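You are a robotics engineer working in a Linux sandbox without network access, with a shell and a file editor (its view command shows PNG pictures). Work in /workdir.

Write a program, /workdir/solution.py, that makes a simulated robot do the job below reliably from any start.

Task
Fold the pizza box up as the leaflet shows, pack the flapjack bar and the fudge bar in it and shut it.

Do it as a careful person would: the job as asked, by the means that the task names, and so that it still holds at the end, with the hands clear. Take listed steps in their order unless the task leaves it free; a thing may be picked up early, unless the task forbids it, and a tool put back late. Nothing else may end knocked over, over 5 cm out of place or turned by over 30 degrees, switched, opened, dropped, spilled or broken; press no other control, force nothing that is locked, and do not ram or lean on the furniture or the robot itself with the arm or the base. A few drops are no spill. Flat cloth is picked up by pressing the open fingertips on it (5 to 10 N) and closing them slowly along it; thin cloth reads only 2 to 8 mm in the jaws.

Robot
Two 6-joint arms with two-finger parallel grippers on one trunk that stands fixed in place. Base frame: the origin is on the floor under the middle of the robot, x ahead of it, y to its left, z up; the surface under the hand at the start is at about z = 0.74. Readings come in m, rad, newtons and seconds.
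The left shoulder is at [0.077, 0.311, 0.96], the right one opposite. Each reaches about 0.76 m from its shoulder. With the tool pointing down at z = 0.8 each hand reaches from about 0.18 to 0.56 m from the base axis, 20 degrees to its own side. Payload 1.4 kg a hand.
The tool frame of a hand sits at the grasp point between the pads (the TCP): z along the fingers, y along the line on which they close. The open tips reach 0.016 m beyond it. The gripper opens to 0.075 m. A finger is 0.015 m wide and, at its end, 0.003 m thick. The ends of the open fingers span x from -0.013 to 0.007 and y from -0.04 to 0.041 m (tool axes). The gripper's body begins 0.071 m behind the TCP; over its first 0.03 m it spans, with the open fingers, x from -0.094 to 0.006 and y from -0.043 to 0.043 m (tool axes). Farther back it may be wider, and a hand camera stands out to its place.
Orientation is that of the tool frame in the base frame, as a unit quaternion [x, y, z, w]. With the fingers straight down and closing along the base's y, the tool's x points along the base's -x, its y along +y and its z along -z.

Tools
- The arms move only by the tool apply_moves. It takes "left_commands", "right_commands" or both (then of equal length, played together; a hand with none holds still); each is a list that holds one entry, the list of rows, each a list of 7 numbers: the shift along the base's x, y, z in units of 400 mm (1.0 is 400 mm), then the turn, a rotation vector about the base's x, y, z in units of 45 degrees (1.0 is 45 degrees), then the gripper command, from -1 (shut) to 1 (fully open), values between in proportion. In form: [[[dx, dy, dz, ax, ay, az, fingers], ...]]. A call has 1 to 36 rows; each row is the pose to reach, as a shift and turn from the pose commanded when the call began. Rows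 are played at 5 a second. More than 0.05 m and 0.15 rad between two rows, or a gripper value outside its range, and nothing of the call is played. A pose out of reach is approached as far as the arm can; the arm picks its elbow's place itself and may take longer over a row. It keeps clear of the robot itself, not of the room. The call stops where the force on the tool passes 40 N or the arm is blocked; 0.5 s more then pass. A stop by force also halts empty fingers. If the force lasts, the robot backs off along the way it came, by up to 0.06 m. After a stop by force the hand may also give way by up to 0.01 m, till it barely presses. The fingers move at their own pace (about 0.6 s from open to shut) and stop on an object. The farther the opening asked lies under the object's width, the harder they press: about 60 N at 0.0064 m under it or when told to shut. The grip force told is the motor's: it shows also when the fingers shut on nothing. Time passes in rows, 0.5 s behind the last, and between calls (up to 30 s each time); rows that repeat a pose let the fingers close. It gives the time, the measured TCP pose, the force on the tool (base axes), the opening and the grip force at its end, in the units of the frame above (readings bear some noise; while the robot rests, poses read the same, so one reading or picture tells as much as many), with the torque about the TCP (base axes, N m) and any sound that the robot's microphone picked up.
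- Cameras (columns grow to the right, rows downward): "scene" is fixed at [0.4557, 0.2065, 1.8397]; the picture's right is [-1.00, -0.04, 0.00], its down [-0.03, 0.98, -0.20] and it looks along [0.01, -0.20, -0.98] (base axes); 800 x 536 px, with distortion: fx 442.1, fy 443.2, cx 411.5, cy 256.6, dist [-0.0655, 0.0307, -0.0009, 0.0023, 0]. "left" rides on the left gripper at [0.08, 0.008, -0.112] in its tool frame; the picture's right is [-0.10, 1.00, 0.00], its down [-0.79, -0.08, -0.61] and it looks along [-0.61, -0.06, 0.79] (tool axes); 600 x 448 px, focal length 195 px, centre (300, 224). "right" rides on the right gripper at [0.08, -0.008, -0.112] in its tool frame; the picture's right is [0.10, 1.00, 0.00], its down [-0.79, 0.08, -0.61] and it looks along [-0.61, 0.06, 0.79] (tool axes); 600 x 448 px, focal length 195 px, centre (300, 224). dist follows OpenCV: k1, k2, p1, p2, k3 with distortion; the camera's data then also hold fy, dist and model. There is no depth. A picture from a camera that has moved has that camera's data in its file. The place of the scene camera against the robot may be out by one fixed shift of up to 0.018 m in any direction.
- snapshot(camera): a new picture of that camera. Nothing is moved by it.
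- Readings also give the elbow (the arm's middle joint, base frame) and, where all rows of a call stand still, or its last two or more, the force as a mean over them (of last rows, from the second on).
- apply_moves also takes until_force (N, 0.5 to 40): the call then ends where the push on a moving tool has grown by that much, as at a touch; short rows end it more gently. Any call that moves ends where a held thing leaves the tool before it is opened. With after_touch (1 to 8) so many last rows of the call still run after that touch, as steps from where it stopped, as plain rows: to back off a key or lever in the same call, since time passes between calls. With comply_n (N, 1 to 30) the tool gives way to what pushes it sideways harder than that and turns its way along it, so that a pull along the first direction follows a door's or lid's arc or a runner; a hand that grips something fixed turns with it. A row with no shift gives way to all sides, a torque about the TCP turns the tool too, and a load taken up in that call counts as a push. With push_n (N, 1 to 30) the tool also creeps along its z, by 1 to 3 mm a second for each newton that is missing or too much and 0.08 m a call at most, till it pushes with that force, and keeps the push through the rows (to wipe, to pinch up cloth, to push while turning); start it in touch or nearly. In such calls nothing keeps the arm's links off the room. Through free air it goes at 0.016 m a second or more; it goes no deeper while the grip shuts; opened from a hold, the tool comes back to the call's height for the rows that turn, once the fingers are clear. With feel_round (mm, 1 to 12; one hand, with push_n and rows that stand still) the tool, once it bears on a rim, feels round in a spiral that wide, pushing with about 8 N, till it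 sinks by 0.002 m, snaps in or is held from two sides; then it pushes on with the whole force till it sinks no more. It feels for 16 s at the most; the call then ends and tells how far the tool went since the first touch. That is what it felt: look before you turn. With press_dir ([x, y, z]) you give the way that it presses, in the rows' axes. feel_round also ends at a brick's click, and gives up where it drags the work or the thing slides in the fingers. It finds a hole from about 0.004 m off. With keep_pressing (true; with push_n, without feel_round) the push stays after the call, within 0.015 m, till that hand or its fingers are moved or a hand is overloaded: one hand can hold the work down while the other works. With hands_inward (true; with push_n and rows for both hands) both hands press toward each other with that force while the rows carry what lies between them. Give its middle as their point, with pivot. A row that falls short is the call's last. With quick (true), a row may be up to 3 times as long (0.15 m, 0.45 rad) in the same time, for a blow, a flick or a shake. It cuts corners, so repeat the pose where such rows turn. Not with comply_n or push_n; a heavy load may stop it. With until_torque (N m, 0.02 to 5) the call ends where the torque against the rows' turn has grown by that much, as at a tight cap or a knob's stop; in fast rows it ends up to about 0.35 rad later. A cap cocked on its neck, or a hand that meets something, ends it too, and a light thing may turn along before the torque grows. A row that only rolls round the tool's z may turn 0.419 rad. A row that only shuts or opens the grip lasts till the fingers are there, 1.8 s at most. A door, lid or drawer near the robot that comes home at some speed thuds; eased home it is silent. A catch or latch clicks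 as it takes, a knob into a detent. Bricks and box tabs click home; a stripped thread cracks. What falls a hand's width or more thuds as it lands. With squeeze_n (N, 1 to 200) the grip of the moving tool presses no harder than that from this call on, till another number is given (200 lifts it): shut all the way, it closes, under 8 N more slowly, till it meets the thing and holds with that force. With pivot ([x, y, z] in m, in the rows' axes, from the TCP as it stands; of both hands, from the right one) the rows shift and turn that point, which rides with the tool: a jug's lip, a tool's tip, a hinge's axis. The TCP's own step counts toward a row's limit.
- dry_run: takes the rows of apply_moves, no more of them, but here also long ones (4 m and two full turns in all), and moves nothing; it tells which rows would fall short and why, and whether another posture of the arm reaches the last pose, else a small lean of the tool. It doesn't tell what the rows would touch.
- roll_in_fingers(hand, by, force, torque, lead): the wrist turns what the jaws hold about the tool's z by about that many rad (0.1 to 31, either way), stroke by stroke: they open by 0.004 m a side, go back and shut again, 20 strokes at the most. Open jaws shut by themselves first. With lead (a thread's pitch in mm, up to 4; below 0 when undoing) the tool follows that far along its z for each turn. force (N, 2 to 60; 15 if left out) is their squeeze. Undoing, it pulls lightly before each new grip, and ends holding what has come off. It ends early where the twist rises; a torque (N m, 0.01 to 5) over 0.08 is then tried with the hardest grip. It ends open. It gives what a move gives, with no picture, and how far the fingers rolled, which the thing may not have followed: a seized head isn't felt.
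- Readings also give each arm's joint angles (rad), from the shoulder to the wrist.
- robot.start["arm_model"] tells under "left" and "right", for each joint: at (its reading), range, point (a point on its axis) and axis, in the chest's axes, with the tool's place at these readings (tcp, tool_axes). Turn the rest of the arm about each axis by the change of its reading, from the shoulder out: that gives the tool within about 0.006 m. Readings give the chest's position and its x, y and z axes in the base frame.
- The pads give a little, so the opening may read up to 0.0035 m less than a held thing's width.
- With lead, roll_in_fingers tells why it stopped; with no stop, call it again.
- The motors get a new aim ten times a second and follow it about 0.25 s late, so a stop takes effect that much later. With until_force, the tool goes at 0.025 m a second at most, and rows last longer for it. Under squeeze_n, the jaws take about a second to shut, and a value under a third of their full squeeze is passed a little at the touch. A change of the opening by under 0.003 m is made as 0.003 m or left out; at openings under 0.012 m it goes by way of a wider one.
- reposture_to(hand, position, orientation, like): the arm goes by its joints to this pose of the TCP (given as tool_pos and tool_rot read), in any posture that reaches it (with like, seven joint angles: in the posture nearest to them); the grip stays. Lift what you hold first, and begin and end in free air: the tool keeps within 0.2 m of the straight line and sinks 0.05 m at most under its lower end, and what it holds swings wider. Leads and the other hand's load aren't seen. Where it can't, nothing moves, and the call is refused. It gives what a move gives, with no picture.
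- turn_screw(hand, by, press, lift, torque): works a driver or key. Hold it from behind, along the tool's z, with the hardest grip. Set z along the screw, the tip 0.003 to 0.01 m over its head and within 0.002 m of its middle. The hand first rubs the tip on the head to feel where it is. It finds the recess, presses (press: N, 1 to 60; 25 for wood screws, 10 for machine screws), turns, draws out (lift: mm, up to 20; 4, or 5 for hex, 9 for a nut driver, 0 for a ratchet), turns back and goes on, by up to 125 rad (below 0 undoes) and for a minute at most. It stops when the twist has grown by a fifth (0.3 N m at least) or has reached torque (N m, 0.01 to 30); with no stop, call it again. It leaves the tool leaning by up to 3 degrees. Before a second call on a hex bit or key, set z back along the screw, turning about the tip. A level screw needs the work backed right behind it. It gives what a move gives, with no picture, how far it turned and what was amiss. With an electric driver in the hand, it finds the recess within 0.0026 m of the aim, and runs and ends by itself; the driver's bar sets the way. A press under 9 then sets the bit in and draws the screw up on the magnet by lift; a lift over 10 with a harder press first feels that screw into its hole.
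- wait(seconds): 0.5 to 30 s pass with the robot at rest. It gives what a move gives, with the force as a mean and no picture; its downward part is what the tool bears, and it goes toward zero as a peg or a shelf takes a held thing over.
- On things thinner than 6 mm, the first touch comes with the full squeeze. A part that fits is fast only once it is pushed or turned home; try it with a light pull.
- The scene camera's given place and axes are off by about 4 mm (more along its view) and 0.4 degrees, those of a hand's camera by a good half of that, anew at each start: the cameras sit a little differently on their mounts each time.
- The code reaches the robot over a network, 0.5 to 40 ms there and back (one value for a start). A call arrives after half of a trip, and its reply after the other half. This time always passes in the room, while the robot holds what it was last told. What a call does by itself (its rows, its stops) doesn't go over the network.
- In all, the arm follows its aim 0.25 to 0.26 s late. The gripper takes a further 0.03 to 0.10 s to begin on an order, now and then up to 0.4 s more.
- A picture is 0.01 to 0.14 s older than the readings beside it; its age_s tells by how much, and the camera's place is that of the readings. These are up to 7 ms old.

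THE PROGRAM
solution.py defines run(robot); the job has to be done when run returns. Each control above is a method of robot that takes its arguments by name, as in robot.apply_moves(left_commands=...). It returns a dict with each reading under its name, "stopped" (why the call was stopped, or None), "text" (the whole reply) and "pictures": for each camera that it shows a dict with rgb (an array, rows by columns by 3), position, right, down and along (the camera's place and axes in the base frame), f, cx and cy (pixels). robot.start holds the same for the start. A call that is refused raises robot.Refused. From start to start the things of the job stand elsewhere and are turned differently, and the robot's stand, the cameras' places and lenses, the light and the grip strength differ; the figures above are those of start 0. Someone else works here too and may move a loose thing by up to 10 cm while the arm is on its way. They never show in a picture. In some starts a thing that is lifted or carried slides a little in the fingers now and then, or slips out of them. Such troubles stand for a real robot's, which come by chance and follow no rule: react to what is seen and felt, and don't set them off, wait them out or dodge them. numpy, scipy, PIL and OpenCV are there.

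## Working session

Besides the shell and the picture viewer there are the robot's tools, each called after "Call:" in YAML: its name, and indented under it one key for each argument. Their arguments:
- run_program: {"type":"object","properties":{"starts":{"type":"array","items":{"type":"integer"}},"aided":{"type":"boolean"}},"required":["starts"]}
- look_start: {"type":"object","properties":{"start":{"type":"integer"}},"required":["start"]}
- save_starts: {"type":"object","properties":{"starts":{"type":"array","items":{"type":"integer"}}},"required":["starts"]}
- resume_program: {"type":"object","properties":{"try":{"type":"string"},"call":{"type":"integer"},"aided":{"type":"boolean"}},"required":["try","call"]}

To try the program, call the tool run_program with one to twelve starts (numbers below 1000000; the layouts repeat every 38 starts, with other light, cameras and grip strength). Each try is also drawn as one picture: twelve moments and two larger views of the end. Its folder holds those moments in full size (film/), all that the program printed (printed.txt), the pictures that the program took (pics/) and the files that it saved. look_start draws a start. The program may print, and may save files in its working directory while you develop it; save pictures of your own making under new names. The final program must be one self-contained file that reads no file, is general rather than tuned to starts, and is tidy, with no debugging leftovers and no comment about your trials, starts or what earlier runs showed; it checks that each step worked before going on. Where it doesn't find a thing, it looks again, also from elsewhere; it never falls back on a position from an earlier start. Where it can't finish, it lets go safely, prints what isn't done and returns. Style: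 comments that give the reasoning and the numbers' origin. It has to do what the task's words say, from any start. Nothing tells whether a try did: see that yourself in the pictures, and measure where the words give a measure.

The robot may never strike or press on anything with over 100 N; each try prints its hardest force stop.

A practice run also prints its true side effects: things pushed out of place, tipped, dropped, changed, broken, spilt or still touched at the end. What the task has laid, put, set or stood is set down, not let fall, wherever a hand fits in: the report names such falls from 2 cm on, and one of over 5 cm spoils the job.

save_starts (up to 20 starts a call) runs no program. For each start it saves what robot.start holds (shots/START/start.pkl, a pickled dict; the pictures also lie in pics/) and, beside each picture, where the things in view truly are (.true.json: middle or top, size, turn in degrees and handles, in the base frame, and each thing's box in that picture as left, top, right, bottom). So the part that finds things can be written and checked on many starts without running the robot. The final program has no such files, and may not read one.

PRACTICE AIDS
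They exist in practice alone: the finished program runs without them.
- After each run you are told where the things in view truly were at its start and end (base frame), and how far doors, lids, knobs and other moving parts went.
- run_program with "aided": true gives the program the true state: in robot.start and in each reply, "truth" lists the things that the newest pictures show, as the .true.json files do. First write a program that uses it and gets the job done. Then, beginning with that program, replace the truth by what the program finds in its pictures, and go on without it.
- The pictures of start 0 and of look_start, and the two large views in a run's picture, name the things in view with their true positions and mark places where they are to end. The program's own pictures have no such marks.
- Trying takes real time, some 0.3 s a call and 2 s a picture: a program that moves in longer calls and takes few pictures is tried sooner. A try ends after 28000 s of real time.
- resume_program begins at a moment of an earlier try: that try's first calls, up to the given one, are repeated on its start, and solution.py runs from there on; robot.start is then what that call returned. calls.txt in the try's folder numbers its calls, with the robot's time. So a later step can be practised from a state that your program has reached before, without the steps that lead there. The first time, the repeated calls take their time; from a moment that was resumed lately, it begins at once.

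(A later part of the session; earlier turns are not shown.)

```bash
cd /workdir; cat src/d_est.py src/d_room.py src/e_move.py
```

```text
ARM={'left':NB,'right':NB+28}; SCENE=NB+56
def arm_pose(h,q,e):
    p0,R0,pts,ax=forward(h,q); qq=q+e[:6]; qq[1:5]+=e[18:22]*weight_torque(pts,ax,R0)
    p,R,_,_=forward(h,qq); Rb=turn(e[15:18])
    return Rb@(p-pts[0])+pts[0]+e[12:15]+e[22:25]-p0,turn(e[25:28])@Rb@R@R0.T
LOCAL=np.array([0.9]*3+[0.004]*3)
class Belief:
    def __init__(s,start):
        arm=np.r_[[0.004,0.008,0.008,0.05,0.04,0.04],[2]*3,[0.005]*3,[25,25,6],[0.008,0.012,0.003],[0.002,0.002,0.007,0.009],LOCAL]
        s.x=np.zeros(SCENE+6); s.x[2]=TABLE
        s.P=np.diag(np.r_[[30,30,0.2,0.001,0.001,0.1],[0.002]*len(HINGES),arm,arm,[10,10,10,0.007,0.007,0.007]]**2)
        s.hue={c:25. for c in('left','right','scene')}
        for h in HANDS:
            o=ARM[h]; s.x[o+18:o+22]=[0.002,0.001,0.013,0.02]; s.x[o+16]=-0.012; s.x[o+1]=-0.008
            q=np.delete(start[h+'_joint angles'],2)
            s.update(lambda x:arm_pose(h,q,x[o:o+28])[0],range(o,o+28),np.zeros(3),[4,4,4])
    def jac(s,f,cols):
        y=f(s.x); H=np.zeros((len(y),len(s.x)))
        for i in cols:
            x=s.x.copy(); x[i]+=1e-4; H[:,i]=(f(x)-y)/1e-4
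        return y,H
    def update(s,f,cols,value,sd):
        y,H=s.jac(f,cols); S=H@s.P@H.T+np.diag(np.square(sd)); K=s.P@H.T@np.linalg.inv(S)
        s.x=s.x+K@(value-y); s.P=s.P-K@S@K.T
    def box(s): return box_from(s.x)
    def loosen(s,place=0,yaw=0,creases=0):
        """Allow for a slide of the box and for a change in the creases that have been folded."""
        i=np.r_[0,1,5,6:NB]; s.P[i,i]+=np.r_[place,place,np.radians(yaw),np.radians(creases)*(abs(s.x[6:NB])>0.05)]**2
    def locate(s,place,sd):
        for i,value,spread in((0,place[0],sd),(1,place[1],sd),(5,np.radians(place[2]),sd/150)): s.put(i,value,spread)
    def doubt(s,name): i=6+HINGES.index(name); return np.degrees(np.sqrt(s.P[i,i]))
    def put(s,i,value,sd): s.x[i]=value; s.P[i,:]=0; s.P[:,i]=0; s.P[i,i]=sd*sd
    def expect(s,name,deg,sd): s.put(6+HINGES.index(name),np.radians(deg),np.radians(sd))
    def moved(s,h,amount):
        i=np.arange(ARM[h]+22,ARM[h]+28); k=np.exp(-amount)
        s.x[i]*=k; s.P[i,:]*=k; s.P[:,i]*=k; s.P[i,i]+=(1-k*k)*LOCAL**2
    def true(s,h,p,R,x=None):
        x=s.x if x is None else x
        dp,dR=arm_pose(h,inverse(h,p,R),x[ARM[h]:ARM[h]+28]); return p+dp,dR@R
    def joints(s,h,p,R):
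        q=inverse(h,p,R)
        for _ in range(3):
            dp,dR=arm_pose(h,q,s.x[ARM[h]:ARM[h]+28]); q=inverse(h,p-dp,dR.T@R)
        return q
    def camera(s,name,pic,tool,x):
        p,R=cam_of(pic); p=p*1000
        if name=='scene': return p+x[SCENE:SCENE+3],turn(x[SCENE+3:])@R
        tp,tR=s.true(name,*tool,x); o=ARM[name]; M=tR@turn(x[o+9:o+12])@tool[1].T
        return tp+tR@x[o+6:o+9]+M@(p-tool[0]),M@R
    def view(s,name,pic,tool):
        vw=View(pic,s.hue[name]); vw.name,vw.tool=name,tool; vw.p,vw.R=s.camera(name,pic,tool,s.x); return vw
    def see(s,vw,ranges=(20,14,9,6,4,3),tries=5):
        """Take in a picture. True: it fits. False: it shows that the box is not as believed. None: too little of the box shows."""
        name=vw.name; p0,R0=s.camera(name,vw.pic,vw.tool,s.x); pivot=p0 if name=='scene' else s.true(name,*vw.tool)[0]
        def f(x):
            p,R=s.camera(name,vw.pic,vw.tool,x); D=R@R0.T
            return np.r_[x[:NB],p+D@(pivot-p0)-pivot,(D[2,1]-D[1,2])/2,(D[0,2]-D[2,0])/2,(D[1,0]-D[0,1])/2]
        y0,H=s.jac(f,range(SCENE,SCENE+6) if name=='scene' else range(ARM[name],ARM[name]+28)); H[:NB,:NB]=np.eye(NB)
        C=H@s.P@H.T+np.diag(np.r_[np.zeros(NB),[0.2]*3,[0.0007]*3]**2)+np.eye(NB+6)*1e-12
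        unsure=[i for i in range(6,NB) if C[i,i]>np.radians(3.5)**2]; spread={}
        def refine(y):
            y,Cp=fit(vw,y0,C,p0,R0,pivot,ranges[-2:],y)
            for i in unsure: y[i],spread[i]=scan(vw,y,i,y0[i],np.sqrt(C[i,i]))
            return fit(vw,y0,C,p0,R0,pivot,ranges[-3:],y) if unsure else (y,Cp)
        y,Cp=refine(fit(vw,y0,C,p0,R0,pivot,ranges[:-2])[0])
        if vw.share<0.72:
            first=best=(vw.score,y); L=np.linalg.cholesky(C); dice=np.random.default_rng(0)
            for _ in range(tries):
                start=y0+L@dice.normal(size=len(y0)); start[6:NB]=first[1][6:NB]; y,_=fit(vw,y0,C,p0,R0,pivot,ranges,start)
                if vw.score>best[0]: best=(vw.score,y)
                if vw.share>0.75: break
            y,Cp=fit(vw,y0,C,p0,R0,pivot,ranges[-2:],best[1]) if best is first else refine(best[1])
        if vw.count<20 or vw.share<0.55: return False if vw.miss>25 else None
        K=s.P@H.T@np.linalg.inv(C); s.x=s.x+K@(y-y0); P=s.P-K@(C-Cp)@K.T; s.P=(P+P.T)/2
        for i in unsure:
            if spread[i]>np.radians(3.5): s.put(i,s.x[i],spread[i])
        return True
# ---------------------------------------------------------------- what the arms must keep clear of
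def _hand_balls():
    balls=[]
    for z,x0,x1,r in((14,-4,3,2),(7,-7,2,2.7),(-1,-11,1,3.7),(-10,-18,0,5),(-20,-27,-1,6),(-31,-44,-2,7.5),(-43,-72,-4,9),(-57,-84,-6,12)):
        for x in np.linspace(x0,x1,int((x1-x0)/(1.5*r+3))+2): balls+=[(x,s*r,z,r,s) for s in(1,-1)]
    balls+=[(x,y,-74,15,0) for x in(-80,-57,-33,-10) for y in(-28,0,28)]
    balls+=[(-44,0,z,28,0) for z in(-100,-130)]+[(x,0,-124,8,0) for x in(0,18,36,54)]+[(80,0,-118,20,0)]+[(-84,y,-66,8,0) for y in(-44,44)]
    return np.array(balls,float)
BALLS=_hand_balls()
LINK_R=np.r_[[45]*4,[34]*5,[40,30,26],[28,35]]
RADII=np.r_[BALLS[:,3],LINK_R]
FINGER=np.r_[BALLS[:,4],LINK_R*0]
DEPTH=np.r_[16-BALLS[:,2],LINK_R*0+300]
BIG=(RADII>=8)|(DEPTH<3)
def arm_balls(h,q,w):
    p,R,pts,ax=forward(h,q); c=BALLS[:,:3].copy(); c[:,1]+=BALLS[:,4]*w/2
    t=np.array([0.25,0.5,0.75,1])[:,None]; s=np.array([0.2,0.4,0.6,0.8,0.9])[:,None]; e=np.array([0,0.5,1])[:,None]
    return np.vstack([p+c@R.T,pts[1]+(pts[2]-pts[1])*t,pts[2]+(pts[3]-pts[2])*s,pts[3]+(pts[4]-pts[3])*e,pts[4]+ax[4]*SIDE[h]*np.array([[35],[67]])])
def obstacle(*arms):
    """The larger balls of an arm in one or more postures, as rows of x, y, z and radius."""
    return np.vstack([np.c_[P,RADII][BIG] for P in arms])
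def apart(P,other): return float(((cdist(P[BIG],other[:,:3])-other[:,3]).min(1)-RADII[BIG]).min())
def block(centre,yaw,half):
    """The six faces of an upright block, as rows of outward normal and offset."""
    N=np.r_[rot(Z,yaw).T,-rot(Z,yaw).T]; return np.c_[N,-N@centre-np.r_[half,half]]
def beyond(P,faces):
    """Distance of points from solids given by their faces (one column for each solid); negative within."""
    e=(P@faces[...,:3].reshape(-1,3).T+faces[...,3].ravel()).reshape(*P.shape[:-1],-1,6)
    return np.sqrt((np.maximum(e,0)**2).sum(-1))+np.minimum(e.max(-1),0)
CHEST=block([0,0,829],0,[162,390,29])
def _edges():
    out=np.zeros((len(POLY),8,3)); out[:,:,2]=-1e3
    for i,P in enumerate(POLY):
        E=np.roll(P,-1,0)-P; n=np.c_[E[:,1],-E[:,0]]/np.linalg.norm(E,axis=1)[:,None]; out[i,:len(P)]=np.c_[n,-(n*P).sum(1)]
    return out
EDGES=_edges()
class Card:
    """The box in one state, ready for distance checks."""
    def __init__(s,state):
        F=state.frames(); s.R=np.array([F[n][0] for n in NAMES]); s.t=np.array([F[n][1] for n in NAMES])
    def gaps(s,P):
        L=(P[None]-s.t[:,None])@s.R
        out=np.maximum((L[...,:2]@EDGES[:,:,:2].transpose(0,2,1)+EDGES[:,None,:,2]).max(2),0)
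        return np.hypot(out,L[...,2])-THICK/2
SOFT=FINGER!=0
CARD_MARGIN=RADII+np.where(DEPTH>200,18,np.where(SOFT,3,8))
class Room:
    """The table's near edge (heading of its inward normal, distance), the leaflet and the bars (x, y, heading)."""
    def __init__(s,edge,leaflet,bars):
        s.edge,s.leaflet,s.bars=edge,leaflet,bars; s.cache={}
    def on_table(s,P): return P@heading(s.edge[0])-s.edge[1]
    def solids(s,but=None):
        """The faces of the chest, the leaflet and the bars."""
        key=tuple(tuple(place) for n,place in s.bars.items() if n!=but)
        if key not in s.cache:
            foot=np.array([*s.leaflet[:2],TABLE]); back=heading(s.leaflet[2]); stand=block(foot+100*back,s.leaflet[2],[100,SHEET[0]/2,SHEET[2]])
            slope=unit(Z*SHEET[1]-back*SHEET[2]); stand[3]=[*slope,-slope@foot]
            s.cache[key]=np.array([CHEST,stand]+[block([x,y,TABLE],yaw,[BAR[0]/2,BAR[1]/2,BAR[2]+THICK]) for x,y,yaw in key])
        return s.cache[key]
    def spare(s,P,card,touch=None,other=None,bar=None):
        """The least clearance (mm) beyond what errors of pose may use up. With `touch`, the fingers may meet the table and those panels."""
        gaps=card.gaps(P)-CARD_MARGIN; table=P[:,2]-TABLE-RADII-10*~SOFT
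        if touch is not None:
            for n in touch: gaps[NAMES.index(n),SOFT]=np.inf
            table[DEPTH<25]=np.inf
        solid=(beyond(P,s.solids(bar))-RADII[:,None]).min(0)
        return float(min(gaps.min(),table.min(),(solid-[14,20,6,6][:len(solid)]).min(),np.inf if other is None else apart(P,other)-16))
FRICTION=np.radians([0.27,0.8,0.5,0.4,0.47,0.45])
STIFF=np.array([80,80,80,40,10,10.])
OTHER={'left':'right','right':'left'}
class Stuck(Exception):
    """A step can't go on as planned."""
class Lost(Stuck):
    """The box isn't where or as it was believed to be."""
class Pt:
    """A way point: tool point `at` is at p; R tool axes; w opening; f force the tool is to put on things; grip: opening asked for"""
    def __init__(s,p,R,w,at=TIP,f=(0,0,0),grip=None):
        s.R=R; s.w=w; s.at=np.array(at,float); s.f=np.array(f,float); s.tcp=np.array(p,float)-R@s.at; s.grip=w if grip is None else grip
    def point(s,at=None): return s.tcp+s.R@(s.at if at is None else at)
    def but(s,shift=(0,0,0),w=None,f=None,grip=None):
        return Pt(s.point()+shift,s.R,s.w if w is None else w,s.at,s.f if f is None else f,grip if grip is not None or w is not None else s.grip)
def finger(sign,w): return TIP+[0,sign*w/2,0]
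def between(a,b,step,spin=6.):
    pa,pb=a.point(b.at),b.point(); d=rotvec(b.R@a.R.T)
    n=max(1,int(np.ceil(max(np.linalg.norm(pb-pa)/step,np.linalg.norm(b.tcp-a.tcp)/36,np.degrees(np.linalg.norm(d))/spin,np.linalg.norm(b.f-a.f)/6,abs(b.w-a.w)/max(step*1.5,6))-1e-6)))
    return [Pt(pa+(pb-pa)*t,turn(d*t)@a.R,a.w+(b.w-a.w)*t,b.at,a.f+(b.f-a.f)*t,a.grip+(b.grip-a.grip)*t) for t in np.arange(1,n+1)/n]
def pose_of(h,q,w): return Pt(*forward(h,q)[:2],w,np.zeros(3))
def rest_pose(h,swing=20): return Pt(shoulder(h)+heading(swing*SIDE[h])*215+Z*15,pointing(swing*SIDE[h]),OPEN)
def ease(q):
    """Room left in the joints, in mm of the same worth as clearance: the wrist sags by some degrees, and a straight elbow is weak."""
    return 150*float(min((np.minimum(q-Q_LOW,Q_HIGH-q)-[0.05,0.05,0.3,0.1,0.15,0.1]).min(),2.45-q[2],1))
class Body:
    def __init__(s,robot):
        s.robot=robot; s.last=robot.start; s.est=Belief(robot.start); s.room=None
        s.cmd={h:s.read(h) for h in HANDS}; s.aim={h:s.here(h) for h in HANDS}
        s.lead={h:np.zeros(6) for h in HANDS}; s.bias={h:np.zeros(6) for h in HANDS}; s.fric={h:FRICTION.copy() for h in HANDS}
        s.q={h:inverse(h,*s.read(h)) for h in HANDS}; s.lost=set(); s.holding={}; s.clicks=0
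        s.tries=Counter(); s.packed={}; s.locked=False
    def read(s,h): return np.array(s.last[h+'_tool_pos'])*1000,Rotation.from_quat(s.last[h+'_tool_rot']).as_matrix()
    def width(s,h): return s.last[h+'_width']*1000
    def here(s,h):
        p,R=s.est.true(h,*s.read(h)); return Pt(p,R,min(s.width(h),OPEN),np.zeros(3))
    def balls(s,h,pt=None):
        pt=pt or s.aim[h]; return arm_balls(h,inverse(h,pt.tcp,pt.R),pt.w)
    def spare(s,h,pt,card,touch=None,other=None,bar=None):
        q=inverse(h,pt.tcp,pt.R); room=ease(q)
        if room<-15: return room-max(0,np.linalg.norm(forward(h,q)[0]-pt.tcp))
        return min(room,s.room.spare(arm_balls(h,q,pt.w),card,touch,other,bar))
    def path(s,h,pts,step=30.,spin=6.):
        out=[s.aim[h]]
        for p in pts: out+=between(out[-1],p,step,spin)
        return out[1:]
    def row(s,h,pt):
        q=s.est.joints(h,pt.tcp,pt.R); s.lead[h]=np.clip(s.lead[h]+(q-s.q[h])/0.003,-1,1); s.q[h]=q
        p,R,pts,ax=forward(h,q); tau=np.cross(ax,p+R@pt.at-pts)@pt.f/1000
        p,R,_,_=forward(h,np.clip(q+s.fric[h]*s.lead[h]+s.bias[h]+tau/STIFF,Q_LOW+0.02,Q_HIGH-0.02))
        return p,R,pt
    def play(s,paths,free=False,again=0,carry_on=False,**kw):
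        rows={h:[s.row(h,p) for p in v] for h,v in paths.items()}; n=max(len(v) for v in rows.values())
        rows={h:v+v[-1:]*(n-len(v)) for h,v in rows.items()}
        i=0
        while i<n:
            out=[]; index=[]; prev={h:s.cmd[h] for h in rows}
            while i<n:
                d={h:(rows[h][i][0]-prev[h][0],rotvec(rows[h][i][1]@prev[h][1].T)) for h in rows}
                k=int(max(max(np.linalg.norm(a)/48,np.linalg.norm(b)/0.144) for a,b in d.values()))+1
                if out and (len(out)+k>36 or any(np.trace(rows[h][i][1]@s.cmd[h][1].T)<-0.7 for h in rows)): break
                for t in np.arange(1,k+1)/k: out.append({h:(prev[h][0]+d[h][0]*t,turn(d[h][1]*t)@prev[h][1],rows[h][i][2]) for h in rows})
                prev={h:rows[h][i][:2] for h in rows}; index+=[i]*k; i+=1
            args={h+'_commands':[[[*((r[h][0]-s.cmd[h][0])/400).tolist(),*(rotvec(r[h][1]@s.cmd[h][1].T)/(np.pi/4)).tolist(),float(np.clip(2*r[h][2].grip/OPEN-1,-1,1))] for r in out]] for h in rows}
            was={h:s.read(h) for h in rows}
            s.last=s.robot.apply_moves(**args,**kw); s.note()
            for h in rows:
                s.cmd[h]=out[-1][h][:2]; s.aim[h]=out[-1][h][2]; p,R=s.read(h)
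                s.est.moved(h,np.linalg.norm(p-was[h][0])/120+np.linalg.norm(rotvec(R@was[h][1].T))/0.7+0.03)
            for h in rows:
                short=re.search(h+r' hand out of reach[^:]*:([^(]*)',s.last['text'])
                if short and str(len(out)) in re.findall(r'\d+',short.group(1)): s.lost.add(h); s.cmd[h]=(s.read(h)[0]+4*Z,s.read(h)[1])
            if s.last['stopped']:
                for h in rows:
                    s.cmd[h]=s.read(h); grip=s.aim[h].grip; s.aim[h]=s.here(h); s.aim[h].grip=grip; s.q[h]=inverse(h,*s.read(h)); s.lead[h]*=0
                at=re.search(r'row (\d+)',s.last['stopped'])
                if not(again and at and ('limit' in s.last['stopped'] or carry_on and 'left the tool' in s.last['stopped'])): return False
                again-=1; i=index[min(int(at.group(1)),len(index))-1]
        if free:
            for h in rows:
                if h in s.lost or np.linalg.norm(s.read(h)[0]-forward(h,s.q[h])[0])>25: s.resync(h); continue
                e=np.clip(s.q[h]-inverse(h,*s.read(h)),-0.02,0.02); e[1:4]*=ramp(s.q[h][2],0.6,1.0)
                s.bias[h]+=0.25*e; s.fric[h]=np.clip(s.fric[h]+0.2*e*s.lead[h],0.4*FRICTION,2*FRICTION)
        return True
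    def note(s): s.clicks+=s.last['text'].count('click')
    def wait(s,seconds): s.last=s.robot.wait(seconds=seconds); s.note()
    def go(s,h,*pts,step=30.,spin=6.,**kw): return s.play({h:s.path(h,pts,step,spin)},**kw)
    def resync(s,h):
        """After a stop the robot's commanded pose is unknown; a move by the joints sets it anew."""
        p,R,_=s.row(h,s.aim[h])
        try: s.last=s.robot.reposture_to(hand=h,position=(p/1000).tolist(),orientation=Rotation.from_matrix(R).as_quat().tolist(),like=list(s.last[h+'_joint angles']))
        except s.robot.Refused: return
        s.cmd[h]=(p,R); s.lost.discard(h); s.note()
    def route(s,h,goal,start=None,other=None):
        """Poses that lead by the joints from the present pose to the goal, directly or over higher ones, and their clearance."""
        start=start or s.aim[h]; card=Card(s.est.box()); other=obstacle(s.balls(OTHER[h],other)); ik=lambda p:inverse(h,p.tcp,p.R)
        a,z=ik(start),ik(goal); home=ik(rest_pose(h))
        def raised(q,by): return q+np.array([0,-0.3,0.05,0.05,0,0])*by
        def tucked(q): return np.r_[q[0],home[1:5],q[5]]
        vias=[[],[raised((a+z)/2,0.5)]]+[[raised(a,k),raised(z,k)] for k in(0.35,0.8,1.4)]+[[raised(a,k),tucked(a),tucked(z),raised(z,k)] for k in(0,0.4,0.9)]+[[raised(a,k),home,raised(z,k)] for k in(0,0.4,0.9)]
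        best=(-np.inf,None); ends=[s.spare(h,p,card,None,other) for p in(start,goal)]
        for via in vias:
            qs=[a]
            for q in via+[z]:
                n=int(max(abs(q-qs[-1])/[0.07,0.07,0.09,0.12,0.12,0.135]))+1; qs+=list(np.linspace(qs[-1],q,n+1)[1:])
            k=np.arange(len(qs)); ws=start.w+(goal.w-start.w)*np.minimum(k/min(k[-1],5),1)
            need=np.minimum(14,np.minimum(ends[0]-2+3*k,ends[1]-2+3*k[::-1]))
            lack=min(min(s.room.spare(arm_balls(h,q,w),card,None,other)-m,300*joint_margin(q)) for q,w,m in zip(qs,ws,need))
            if lack>best[0]: best=(lack,[pose_of(h,q,w) for q,w in zip(qs[1:-1],ws[1:-1])]+[goal])
            if lack>=0: break
        return best
    def at_rest(s,h): return np.linalg.norm(s.aim[h].tcp-rest_pose(h).tcp)<5
    def travel(s,h,goal):
        lack,pts=s.route(h,goal)
        if lack<-14 and not s.at_rest(OTHER[h]) and not s.aim[OTHER[h]].f.any():
            s.play({OTHER[h]:s.route(OTHER[h],rest_pose(OTHER[h]))[1]}); lack,pts=s.route(h,goal)
        if lack<-14: raise Stuck('no clear way for the %s arm'%h)
        return s.play({h:pts},free=True,squeeze_n=200)
    def look(s,name):
        r=s.robot.snapshot(camera=name); tell(r)
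        return s.est.view(name,r['pictures'][name],None if name=='scene' else s.read(name))
def search(score,*ranges,draws=150,seed=0):
    """The best arguments for score(): random draws from the ranges (lists are choices), then smaller and smaller steps from the best."""
    dice=np.random.default_rng(seed)
    def draw(near=None,size=1):
        return [(r[dice.integers(len(r))] if near is None else near[i]) if isinstance(r,list) else dice.uniform(*r) if near is None
                else float(np.clip(near[i]+dice.normal()*size*(r[1]-r[0]),*r)) for i,r in enumerate(ranges)]
    found=sorted(((score(*x),x) for x in(draw() for _ in range(draws))),key=lambda f:-f[0])[:3]
    for k in range(draws):
        i=k%3 if k<draws//2 else int(np.argmax([f[0] for f in found])); x=draw(found[i][1],0.15*(1-k/draws)+0.015); v=score(*x)
        if v>found[i][0]: found[i]=(v,x)
    return max(found,key=lambda f:f[0])
```

```bash
cd /workdir; cat src/e_watch.py; sed -n 1,150p src/f_fold.py
```

```text
# ---------------------------------------------------------------- keeping track of the box
CAMERA,GAZE=np.array([80.,0,-112]),unit([-0.2,0,0.98])
def place_of(st): return np.array([*st.c[:2],azimuth(st.R[:,0])])
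def placed(st,place): return State([*place[:2],TABLE],rot(Z,place[2]),st.ang)
def way(a,b):
    """The change of place and heading from a to b."""
    return np.array([b[0]-a[0],b[1]-a[1],wrap(b[2]-a[2])])
def leaning(h,p,tilt,side,roll):
    """Tool axes at p: fingers tilted away from the shoulder, tilted sideways, and rolled."""
    az=azimuth(p-shoulder(h)); return rot(heading(az),side)@pointing(az,tilt,roll)
def observe(b,camera,steady=True,options=({},)):
    """Take a picture and bring the belief up to date. Each option gives the ranges that some creases may now have; the one that fits best is taken.
    With `steady`, a box that has moved ends the step, whose plan no longer holds."""
    before=place_of(b.est.box()); vw=b.vw=b.look(camera); prior=b.est; found=[]
    for wide in(False,True):
        for ranges in options:
            est=copy.deepcopy(prior)
            for name,(low,high) in ranges.items(): est.expect(name,(low+high)/2,(high-low)/4.5+1)
            if wide: est.loosen(place=15,yaw=5,creases=5)
            seen=est.see(vw,(30,20,12,8,5,4,3),tries=8) if wide else est.see(vw)
            found.append((vw.score if seen else -1e6*(1+(seen is False))-len(found),seen,est))
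            if seen and vw.share>0.8 and vw.miss<0.12*vw.count: break
        _,seen,b.est=max(found,key=lambda f:f[0])
        if seen is not False: break
    record(b,vw,seen); st=b.est.box()
    if seen is False: raise Lost('the box is not as expected')
    if steady and np.linalg.norm(way(before,place_of(st))*[1,1,3])>25: raise Stuck('the box has moved')
    return st
def go_to_view(b,h,target,rolls=(-100,100),eyes=()):
    """Bring the hand's camera to where the target shows above the fingers, away from the places in `eyes`."""
    card=Card(b.est.box()); other=obstacle(b.balls(OTHER[h]))
    def pose(dx,dy,z,*lean):
        p=np.array([target[0]+dx,target[1]+dy,TABLE+z]); return Pt(p,leaning(h,p,*lean),OPEN)
    def score(*x):
        pt=pose(*x); eye=pt.point(CAMERA); sight=(target-eye)@pt.R; off=np.degrees(np.arccos(np.clip(unit(sight)@GAZE,-1,1)))
        novel=min([np.linalg.norm(eye-e) for e in eyes]+[150])
        return min(b.spare(h,pt,card,None,other),22)-0.25*max(off-8,0)-0.04*abs(np.linalg.norm(sight)-220)-0.05*np.hypot(*x[3:5])+0.08*novel
    b.travel(h,pose(*search(score,(-170,170),(-170,170),(80,190),(-15,45),(-25,25),rolls)[1]))
def review(b,h,*options):
    """Look at what a step has done, and from elsewhere while a crease is unclear. The options are those of observe()."""
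    b.est.loosen(place=6,yaw=2,creases=1.5); eyes=[]; st=observe(b,h,False,options)
    for _ in range(3):
        unsure=[n for n in options[0] if b.est.doubt(n)>4 and n!='top']
        if not unsure: break
        R,t=st.frames()[unsure[0]]; eyes.append(b.vw.p)
        go_to_view(b,h,t+R[:,:2]@POLY[NAMES.index(unsure[0])].mean(0),eyes=eyes); st=observe(b,h,False)
    return st
def scene_views(b):
    """Pictures of the scene camera, with the arms swung further aside each time, as they may hide what is looked for."""
    for swing in(20,65,-10):
        for h in HANDS:
            pt=rest_pose(h,swing)
            if np.linalg.norm(b.aim[h].tcp-pt.tcp)>5: b.go(h,pt,free=True)
        yield b.look('scene')
def calibrate(b,hands=HANDS):
    """Two pictures of the box with the wrist rolled either way tell a hand's errors from its camera's."""
    views=[]
    for h in hands:
        for rolls in((-75,-30),(30,75)):
            st=b.est.box(); go_to_view(b,h,st.c+st.R[:,0]*(50 if h=='left' else -60),rolls); b.est.see(vw:=b.look(h),(30,20,12,8,5,4,3),tries=10); record(b,vw,None); views.append(vw)
        b.travel(h,rest_pose(h))
    return views
def survey(b):
    """Find the blank, the bars, the leaflet and the table's edge."""
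    finders={'blank':(0.6,lambda vw:find_box(vw,b.est.box(),np.arange(0,360,8))),'leaflet':(0.9,find_leaflet),**{n:(0.5,lambda vw,n=n:find_bar(vw,n)) for n in BARS}}
    found={n:(-np.inf,) for n in finders}; views=[]; b.est.locate((400,0,0),30)
    for vw in scene_views(b):
        views.append(vw)
        for n,(enough,find) in finders.items():
            if found[n][0]<enough: found[n]=max(found[n],find(vw))
        if all(found[n][0]>=finders[n][0] for n in finders): break
    log('survey',len(views),*('%s %.2f %s'%(n[:4],v[0],I(v[1:])) for n,v in found.items()))
    if found['blank'][0]<0.15: raise Stuck('the blank was not found')
    views+=[b.look(h) for h in HANDS]; b.est.locate(found['blank'][1:],8)
    b.room=Room(find_edge(views)[1:],found['leaflet'][1:],{n:found[n][1:] for n in BARS if found[n][0]>0.25})
    b.est.see(views[-3]); record(b,views[-3],None); views=views[:-2]+calibrate(b); b.room.edge=find_edge(views)[1:]; log('edge',I(b.room.edge))
def refind(b):
    """With the arms out of the way, find the box wherever it has got to, then see it from near."""
    for n in HINGES:
        if abs(b.est.box().ang[n])>3: b.est.expect(n,b.est.box().ang[n],max(b.est.doubt(n),4))
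    st=b.est.box(); best=(-np.inf,)
    for vw in scene_views(b):
        best=max(best,find_box(vw,st,place_of(st)[2]+np.arange(-48,49,8)))
        if best[0]>0.5: break
    log('refind %.2f'%best[0],I(best[1:]))
    if best[0]>0.1: b.est.locate(best[1:],8)
    calibrate(b,['right'])
KEEP,GIVE=0.65,12.
# flap: the crease it turns about, its length, where along the crease the fingers may go
FLAPS={'side+':('side+',53.,(-70,70)),'side-':('side-',53.,(-70,70)),'wing+':('wing+',45.3,(-285,-208)),'wing-':('wing-',45.3,(-285,-208)),
       'flap':('flap',44.9,(-52,52)),'inner':('top',59.2,(-24,24)),'front':('front',59.,(-60,60))}
def crease_frame(st,name,along=0):
    """A point of the crease, and the direction across it, away from the parent panel."""
    parent,p,d,_=PANELS[name]; R,t=st.frames()[parent]; d=np.array([*d,0.]); p=np.array([*p,0.])+abs(d[[1,0,2]])*along
    return t+R@p,R@d
def with_angles(st,angles):
    st=st.copy(); st.ang.update(angles); return st
def bent(name,angle): return {'top':angle/2,'inner':angle/2} if name=='inner' else {name:angle}
def bend(st,name): return st.ang['top']+st.ang['inner'] if name=='inner' else st.ang[name]
def arc(r,degrees): return r*heading(degrees)[:2]
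class Jaws:
    """A hand whose jaws close across a level crease. Places are (out from the crease, up from the card's middle); lean > 0 tips the hand the way the flap folds."""
    def __init__(s,st,crease,h,sign,along,pitch):
        s.h,s.sign=h,sign; s.p,out=crease_frame(st,crease,along); s.out=unit(out*[1,1,0]); s.axis=cross(s.out,Z); s.p[2]=TABLE+THICK/2
        y=s.out*sign; s.R=rot(y,pitch)@np.array([cross(y,-Z),y,-Z]).T; s.tip=TIP-X*10*ramp(s.R[2,0],-0.1,0.1)
    def pose(s,which,place,lean,w,f=(0,0),grip=None):
        """which: -1 puts the inner fingertip at the place, 1 the outer one, 0 the point between them."""
        return Pt(s.p+s.out*place[0]+Z*place[1],rot(s.axis,lean)@s.R,w,s.tip+Y*which*s.sign*w/2,s.out*f[0]+Z*f[1],grip)
    def pin(s,d,lean,w,press=0,grip=None,up=0): return s.pose(-1,(-d,THICK/2+up),lean,w,(0,-press),grip)
    def place(s,p): return np.array([(p-s.p)@s.out,p[2]-s.p[2]])
def rate(b,h,keys,other=None):
    """The worth of a hand's key poses: their least clearance, which counts for little beyond 12 mm."""
    m=np.inf
    for pt,card,touch in keys:
        m=min(m,b.spare(h,pt,card,touch,other))
        if m<-15: return m
    return min(m,12)+0.1*min(m,40)
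# ---------------------------------------------------------------- folding a flap with one hand
MOST_LEAN=46.
def pinch_steps(L,d,start,goal,lean0=0.):
    """(flap angle, lean of the hand, opening) while one fingertip pins the card d inside the crease and the other carries the flap's edge round."""
    out=[]; A=np.array([-d,THICK/2]); lean=lean0
    for th in np.r_[np.arange(start,goal,1.),goal]:
        E=arc(L,th)-A; psi,far=azimuth(E),np.linalg.norm(E)
        if not out: overlap=far*np.sin(np.radians(psi-lean0))
        stuck=psi-np.degrees(np.arcsin(min(overlap/far,1)))
        lean=max(lean,min(max(min(stuck,lean+1) if th-lean<58 else lean0,th-78 if th>78 else lean0),MOST_LEAN))
        if lean>=MOST_LEAN and th-lean<40: out.append((th,lean,out[-1][2])); break
        w=max(far*np.cos(np.radians(psi-lean))+THICK/2*abs(np.sin(np.radians(th-lean))),0)
        if th>90+lean: w=(d*np.sin(np.radians(th))+THICK)/np.sin(np.radians(th-lean))
        out.append((th,lean,w))
    return np.array(out)
def farthest(name): return {'inner':28,'side+':36,'side-':36}.get(name,40)
def plan_pinch(b,st,name,draws=100):
    crease,L,span=FLAPS[name]; now=bend(st,name); touch=(name,crease,PANELS[crease][0])
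    cards=[Card(with_angles(st,bent(name,a))) for a in(now,max(now,45),135)]
    def score(h,sign,along,pitch):
        J=Jaws(st,crease,h,sign,along,pitch); d=OPEN-7-L
        keys=[(J.pin(d,MOST_LEAN,62),cards[1],touch),(J.pin(d,-2,OPEN),cards[0],touch),(J.pin(20,0,OPEN,up=70),cards[0],touch),(J.pin(farthest(name),MOST_LEAN,20),cards[2],touch)]
        return rate(b,h,keys)-0.12*abs(pitch)-abs(along-np.mean(span))*0.02+min(b.room.on_table(J.p-J.out*15)-10,0)
    return search(score,list(HANDS),[1,-1],span,(-40,40),draws=draws)
# (lean, spare opening) for the catch of a flat flap's edge: with -2 degrees one tip is on the card and the other on the table
CATCHES=((-3.8,7),(-2.5,7),(-5.,7),(-1.2,7),(-3.2,9),(-6.,7))
def rest_angle(farthest): return KEEP*(farthest-GIVE)
def pinch_pass(b,name,how,goal,squeeze,hold,catch):
    """Fold the flap toward `goal` once and let it go. Returns how far it can have gone."""
    crease,L,_=FLAPS[name]; st=b.est.box(); J=Jaws(st,crease,*how); h=J.h; now=max(bend(st,name),0); press=21
    lean0=catch[0]+2*ramp(now,2,8); d=min(OPEN-catch[1]-L*np.cos(np.radians(now)),farthest(name)); S=pinch_steps(L,d,now,goal,lean0); w0=min(S[0,2]+14,OPEN)
    high=L*np.sin(np.radians(now))+12; above=J.pin(d,lean0,w0,up=high)
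    if np.linalg.norm(b.aim[h].point(above.at)-above.point())>60 or np.trace(b.aim[h].R.T@above.R)<2.8: b.travel(h,J.pin(d,lean0,w0,up=high+20))
    b.go(h,above,step=15,free=True,squeeze_n=200)
    off=(above.point()-b.here(h).point(above.at))*[1,1,0]
    rows=b.path(h,[J.pin(d,lean0,w0,up=-3).but(off*0.7)],step=12); rows+=rows[-1:]+between(rows[-1],J.pin(d,lean0,w0,press,up=-3),12); rows+=rows[-1:]
    rows+=between(rows[-1],J.pin(d,lean0,S[0,2],press,S[0,2]-20,up=-3),2.7); rows+=rows[-1:]*3
    caught=True; lean=lean0
    if now<8:
        b.play({h:rows},again=2,squeeze_n=squeeze); rows=[]; rep(b,h,'catch'); caught=b.width(h)>S[0,2]-11 and b.last[h+'_finger_force']>5
        if caught: d=b.width(h)+1-L; S=pinch_steps(L,d,now,goal,lean0)
    if caught:
        t=np.r_[0,np.cumsum(np.maximum(abs(np.diff(S[:,1]))/np.where(S[1:,1]<8,3.5,6),abs(np.diff(S[:,2]))/4))+1e-6]
        for k in np.linspace(0,t[-1],int(t[-1])+2)[1:]:
            th,lean,w=(np.interp(k,t,S[:,i]) for i in range(3)); rows.append(J.pin(d,lean,w,press,max(w-20+12*ramp(th,100,135),0),up=-3-lean/12))
        b.play({h:rows},again=2,carry_on=S[-1,0]>100,squeeze_n=squeeze); rep(b,h,'d%.0f %s'%(d,I(S[-1])))
        if b.last[h+'_finger_force']>3 or S[-1,0]>100: b.wait(hold)
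    high=max(high,L*np.sin(np.radians(min(rest_angle(S[-1,0]+20),90)))+14)
    b.go(h,J.pin(d,lean,OPEN,press*0.5),J.pin(d,lean*0.6,OPEN,3),J.pin(d,0,OPEN,up=high),step=15,spin=8,squeeze_n=200,again=1,carry_on=True)
    return S[-1,0]+25 if caught else 25
def fold_flap(b,name,how,least,most=145):
    """Pinch the flap up, further each time, until it rests at `least` degrees."""
    h=how[0]; let_go(b,h); make_way(b,OTHER[h])
    b.travel(h,Jaws(b.est.box(),FLAPS[name][0],*how).pin(15,0,OPEN,up=30+40*(name=='inner' or bend(b.est.box(),name)>15))); st=observe(b,h)
    for _ in range(4):
        now=bend(st,name)
        if now>=least: return
        goal,squeeze,hold=(50,11,1) if now<3 else (70,10,2) if now<20 else (145,11,6)
        high=max(rest_angle(pinch_pass(b,name,how,min(goal,most),squeeze,hold,CATCHES[b.tries['catch '+name]%6])),now+5); b.tries['catch '+name]+=now<3
        if name=='inner': top=0.2*(now+high); b.est.expect('top',top,2); st=review(b,h,{name:(now-4-top,high-top)})
        else: st=review(b,h,{name:(now-4,high)})
# ---------------------------------------------------------------- holding the card down
RIM=((89,89),(-55,55),52)
def hold_pose(st,h,u,v,z,tilt,side,roll,up=0,press=0):
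    """Shut fingertips on the card, or a little apart on the front wall's rim, which then lies between them."""
    p=st.c+st.R@[u,v,THICK]; R=leaning(h,p,tilt,side,roll)
    return Pt(p+Z*(z+up),R,3*(z>0),TIP-X*10*ramp(R[2,0],-0.1,0.1),-Z*press)
def plan_hold(b,st,h,patch,cards,other,draws=100):
    """The best way for a hand to press somewhere on the patch (range of u, range of v, height). A hold that it has already is kept if it will do."""
    *spans,z=patch; touch=('front','top','inner','fear+','fear-','flap') if z else ('base','back','lid','front')
    def score(u,v,*lean):
        pt=hold_pose(st,h,u,v,z,*lean); m=rate(b,h,[(pt,cards[0],touch)],other); tilt=np.hypot(*lean[:2])
        if m>-15: m=min(m,rate(b,h,[(pt,c,touch) for c in cards[1:]]+[(pt.but(Z*(35 if z else 65)),cards[0],())]))
        return m-0.05*tilt-0.25*max(tilt-24,0)-0.01*abs(lean[2])-0.02*abs(v-np.mean(spans[1]))+min(b.room.on_table(pt.point())-20,0)
    now=b.holding.get(h)
    if now and now[2]==z and all(lo<=x<=hi for x,(lo,hi) in zip(now,spans)) and score(*now[:2],*now[3:])>4: return score(*now[:2],*now[3:]),now
    value,(u,v,*lean)=search(score,*spans,(-30,40),(-30,30),(-100,100),draws=2*draws)
    return value,[u,v,z,*lean]
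def best_pair(b,st,options,draws):
    """The best way to share the work: (score, working hand's arguments, holding hand's). Each option is a plan for the working hand: its score, its arguments, its key poses from where the work begins, and the patch to be held."""
    best=(-np.inf,None,None)
    for value,how,keys,patch in sorted(options,key=lambda f:-f[0]-2*(OTHER[f[1][0]] in b.holding)):
        if value<-15 and best[1] is None: best=(value,how,None)
        if value<max(best[0],-15) or best[0]>10: continue
        h=how[0]; q0,q1=(inverse(h,p.tcp,p.R) for p in(rest_pose(h),keys[0][0]))
        other=obstacle(*(b.balls(h,k[0]) for k in keys),*(arm_balls(h,q0+(q1-q0)*t,OPEN) for t in(0.4,0.7)))
        held=plan_hold(b,st,OTHER[h],patch,[k[1] for k in keys[1::2]],other,draws)
        best=max(best,(min(value,held[0]+3),how,held[1]),key=lambda f:f[0])
    return best
def let_go(b,h):
    if b.holding.pop(h,None): pt=b.aim[h].but(f=(0,0,0)); b.go(h,pt,pt.but(Z*65),step=20)
def make_way(b,h):
    let_go(b,h)
    if not b.at_rest(h): b.travel(h,rest_pose(h))
def take_hold(b,h,how):
    """Have the other hand hold the box for hand h. 18 N on the card gives 10 N of friction, twice what a fold takes."""
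    g=OTHER[h]; let_go(b,h)
    if b.holding.get(g)==how: return
    let_go(b,g); make_way(b,h); rim=how[2]>0; b.travel(g,hold_pose(b.est.box(),g,*how,up=35 if rim else 65)); st=observe(b,g)
    over=hold_pose(st,g,*how,up=7); shift=follow(b,g,[over],step=14,most=10)
    if rim: shift=settle(b,g,over,shift,most=10)
    pt=hold_pose(st,g,*how,press=14 if rim else 18).but(shift*[1,1,0]); b.holding[g]=how; b.go(g,pt,pt,pt,again=1); rep(b,g,'hold')
def follow(b,h,pts,shift=None,step=9,most=25,**kw):
    """Go through the poses, aiming off by `shift`; return the shift that also makes up for the error now left."""
    shift=np.zeros(3) if shift is None else shift
    b.go(h,*(p.but(shift,grip=p.grip) for p in pts),step=step,again=1,carry_on=True,**kw); err=pts[-1].point()-b.here(h).point(pts[-1].at); b.err=err; b.err_t=b.last['time_s']
    shift=shift+0.9*err; return shift*min(1,most/np.linalg.norm(shift))
def settle(b,h,pt,shift,times=2,**kw):
    for _ in range(times):
        if np.linalg.norm(b.err)>2.5: shift=follow(b,h,[pt,pt],shift,**kw)
    return shift
# ---------------------------------------------------------------- folding a flap with two hands
def scoop_pose(J,L,angle,start,lean,gap=0,force=(0,0)):
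    """The outer pad behind a flap that stood at `start`: the flap's edge bears on the pad until the flap is the steeper of the two, then the fingertip bears on the flap. `force` is (toward the crease, round it)."""
    face=max(angle,90+lean); overlap=np.interp(angle,[35,80],[min(L*np.sin(np.radians(start))+THICK/2,14),14])
    tip=arc(L,angle)-arc(overlap,face)+arc(THICK/2*np.cos(np.radians(face-angle))+3*ramp(angle,95,150),face-90)
    return J.pose(1,tip+[gap,0],lean,34,arc(-force[0],angle)+arc(force[1],angle+90))
def plan_scoop(b,st,name,goal,draws=100):
    crease,L,span=FLAPS[name]; now=st.ang[name]; cards=[Card(with_angles(st,{name:a})) for a in(now,min(goal,100),goal)]; touch=(name,PANELS[name][0])
    def keys(h,sign,along,pitch,lean):
```

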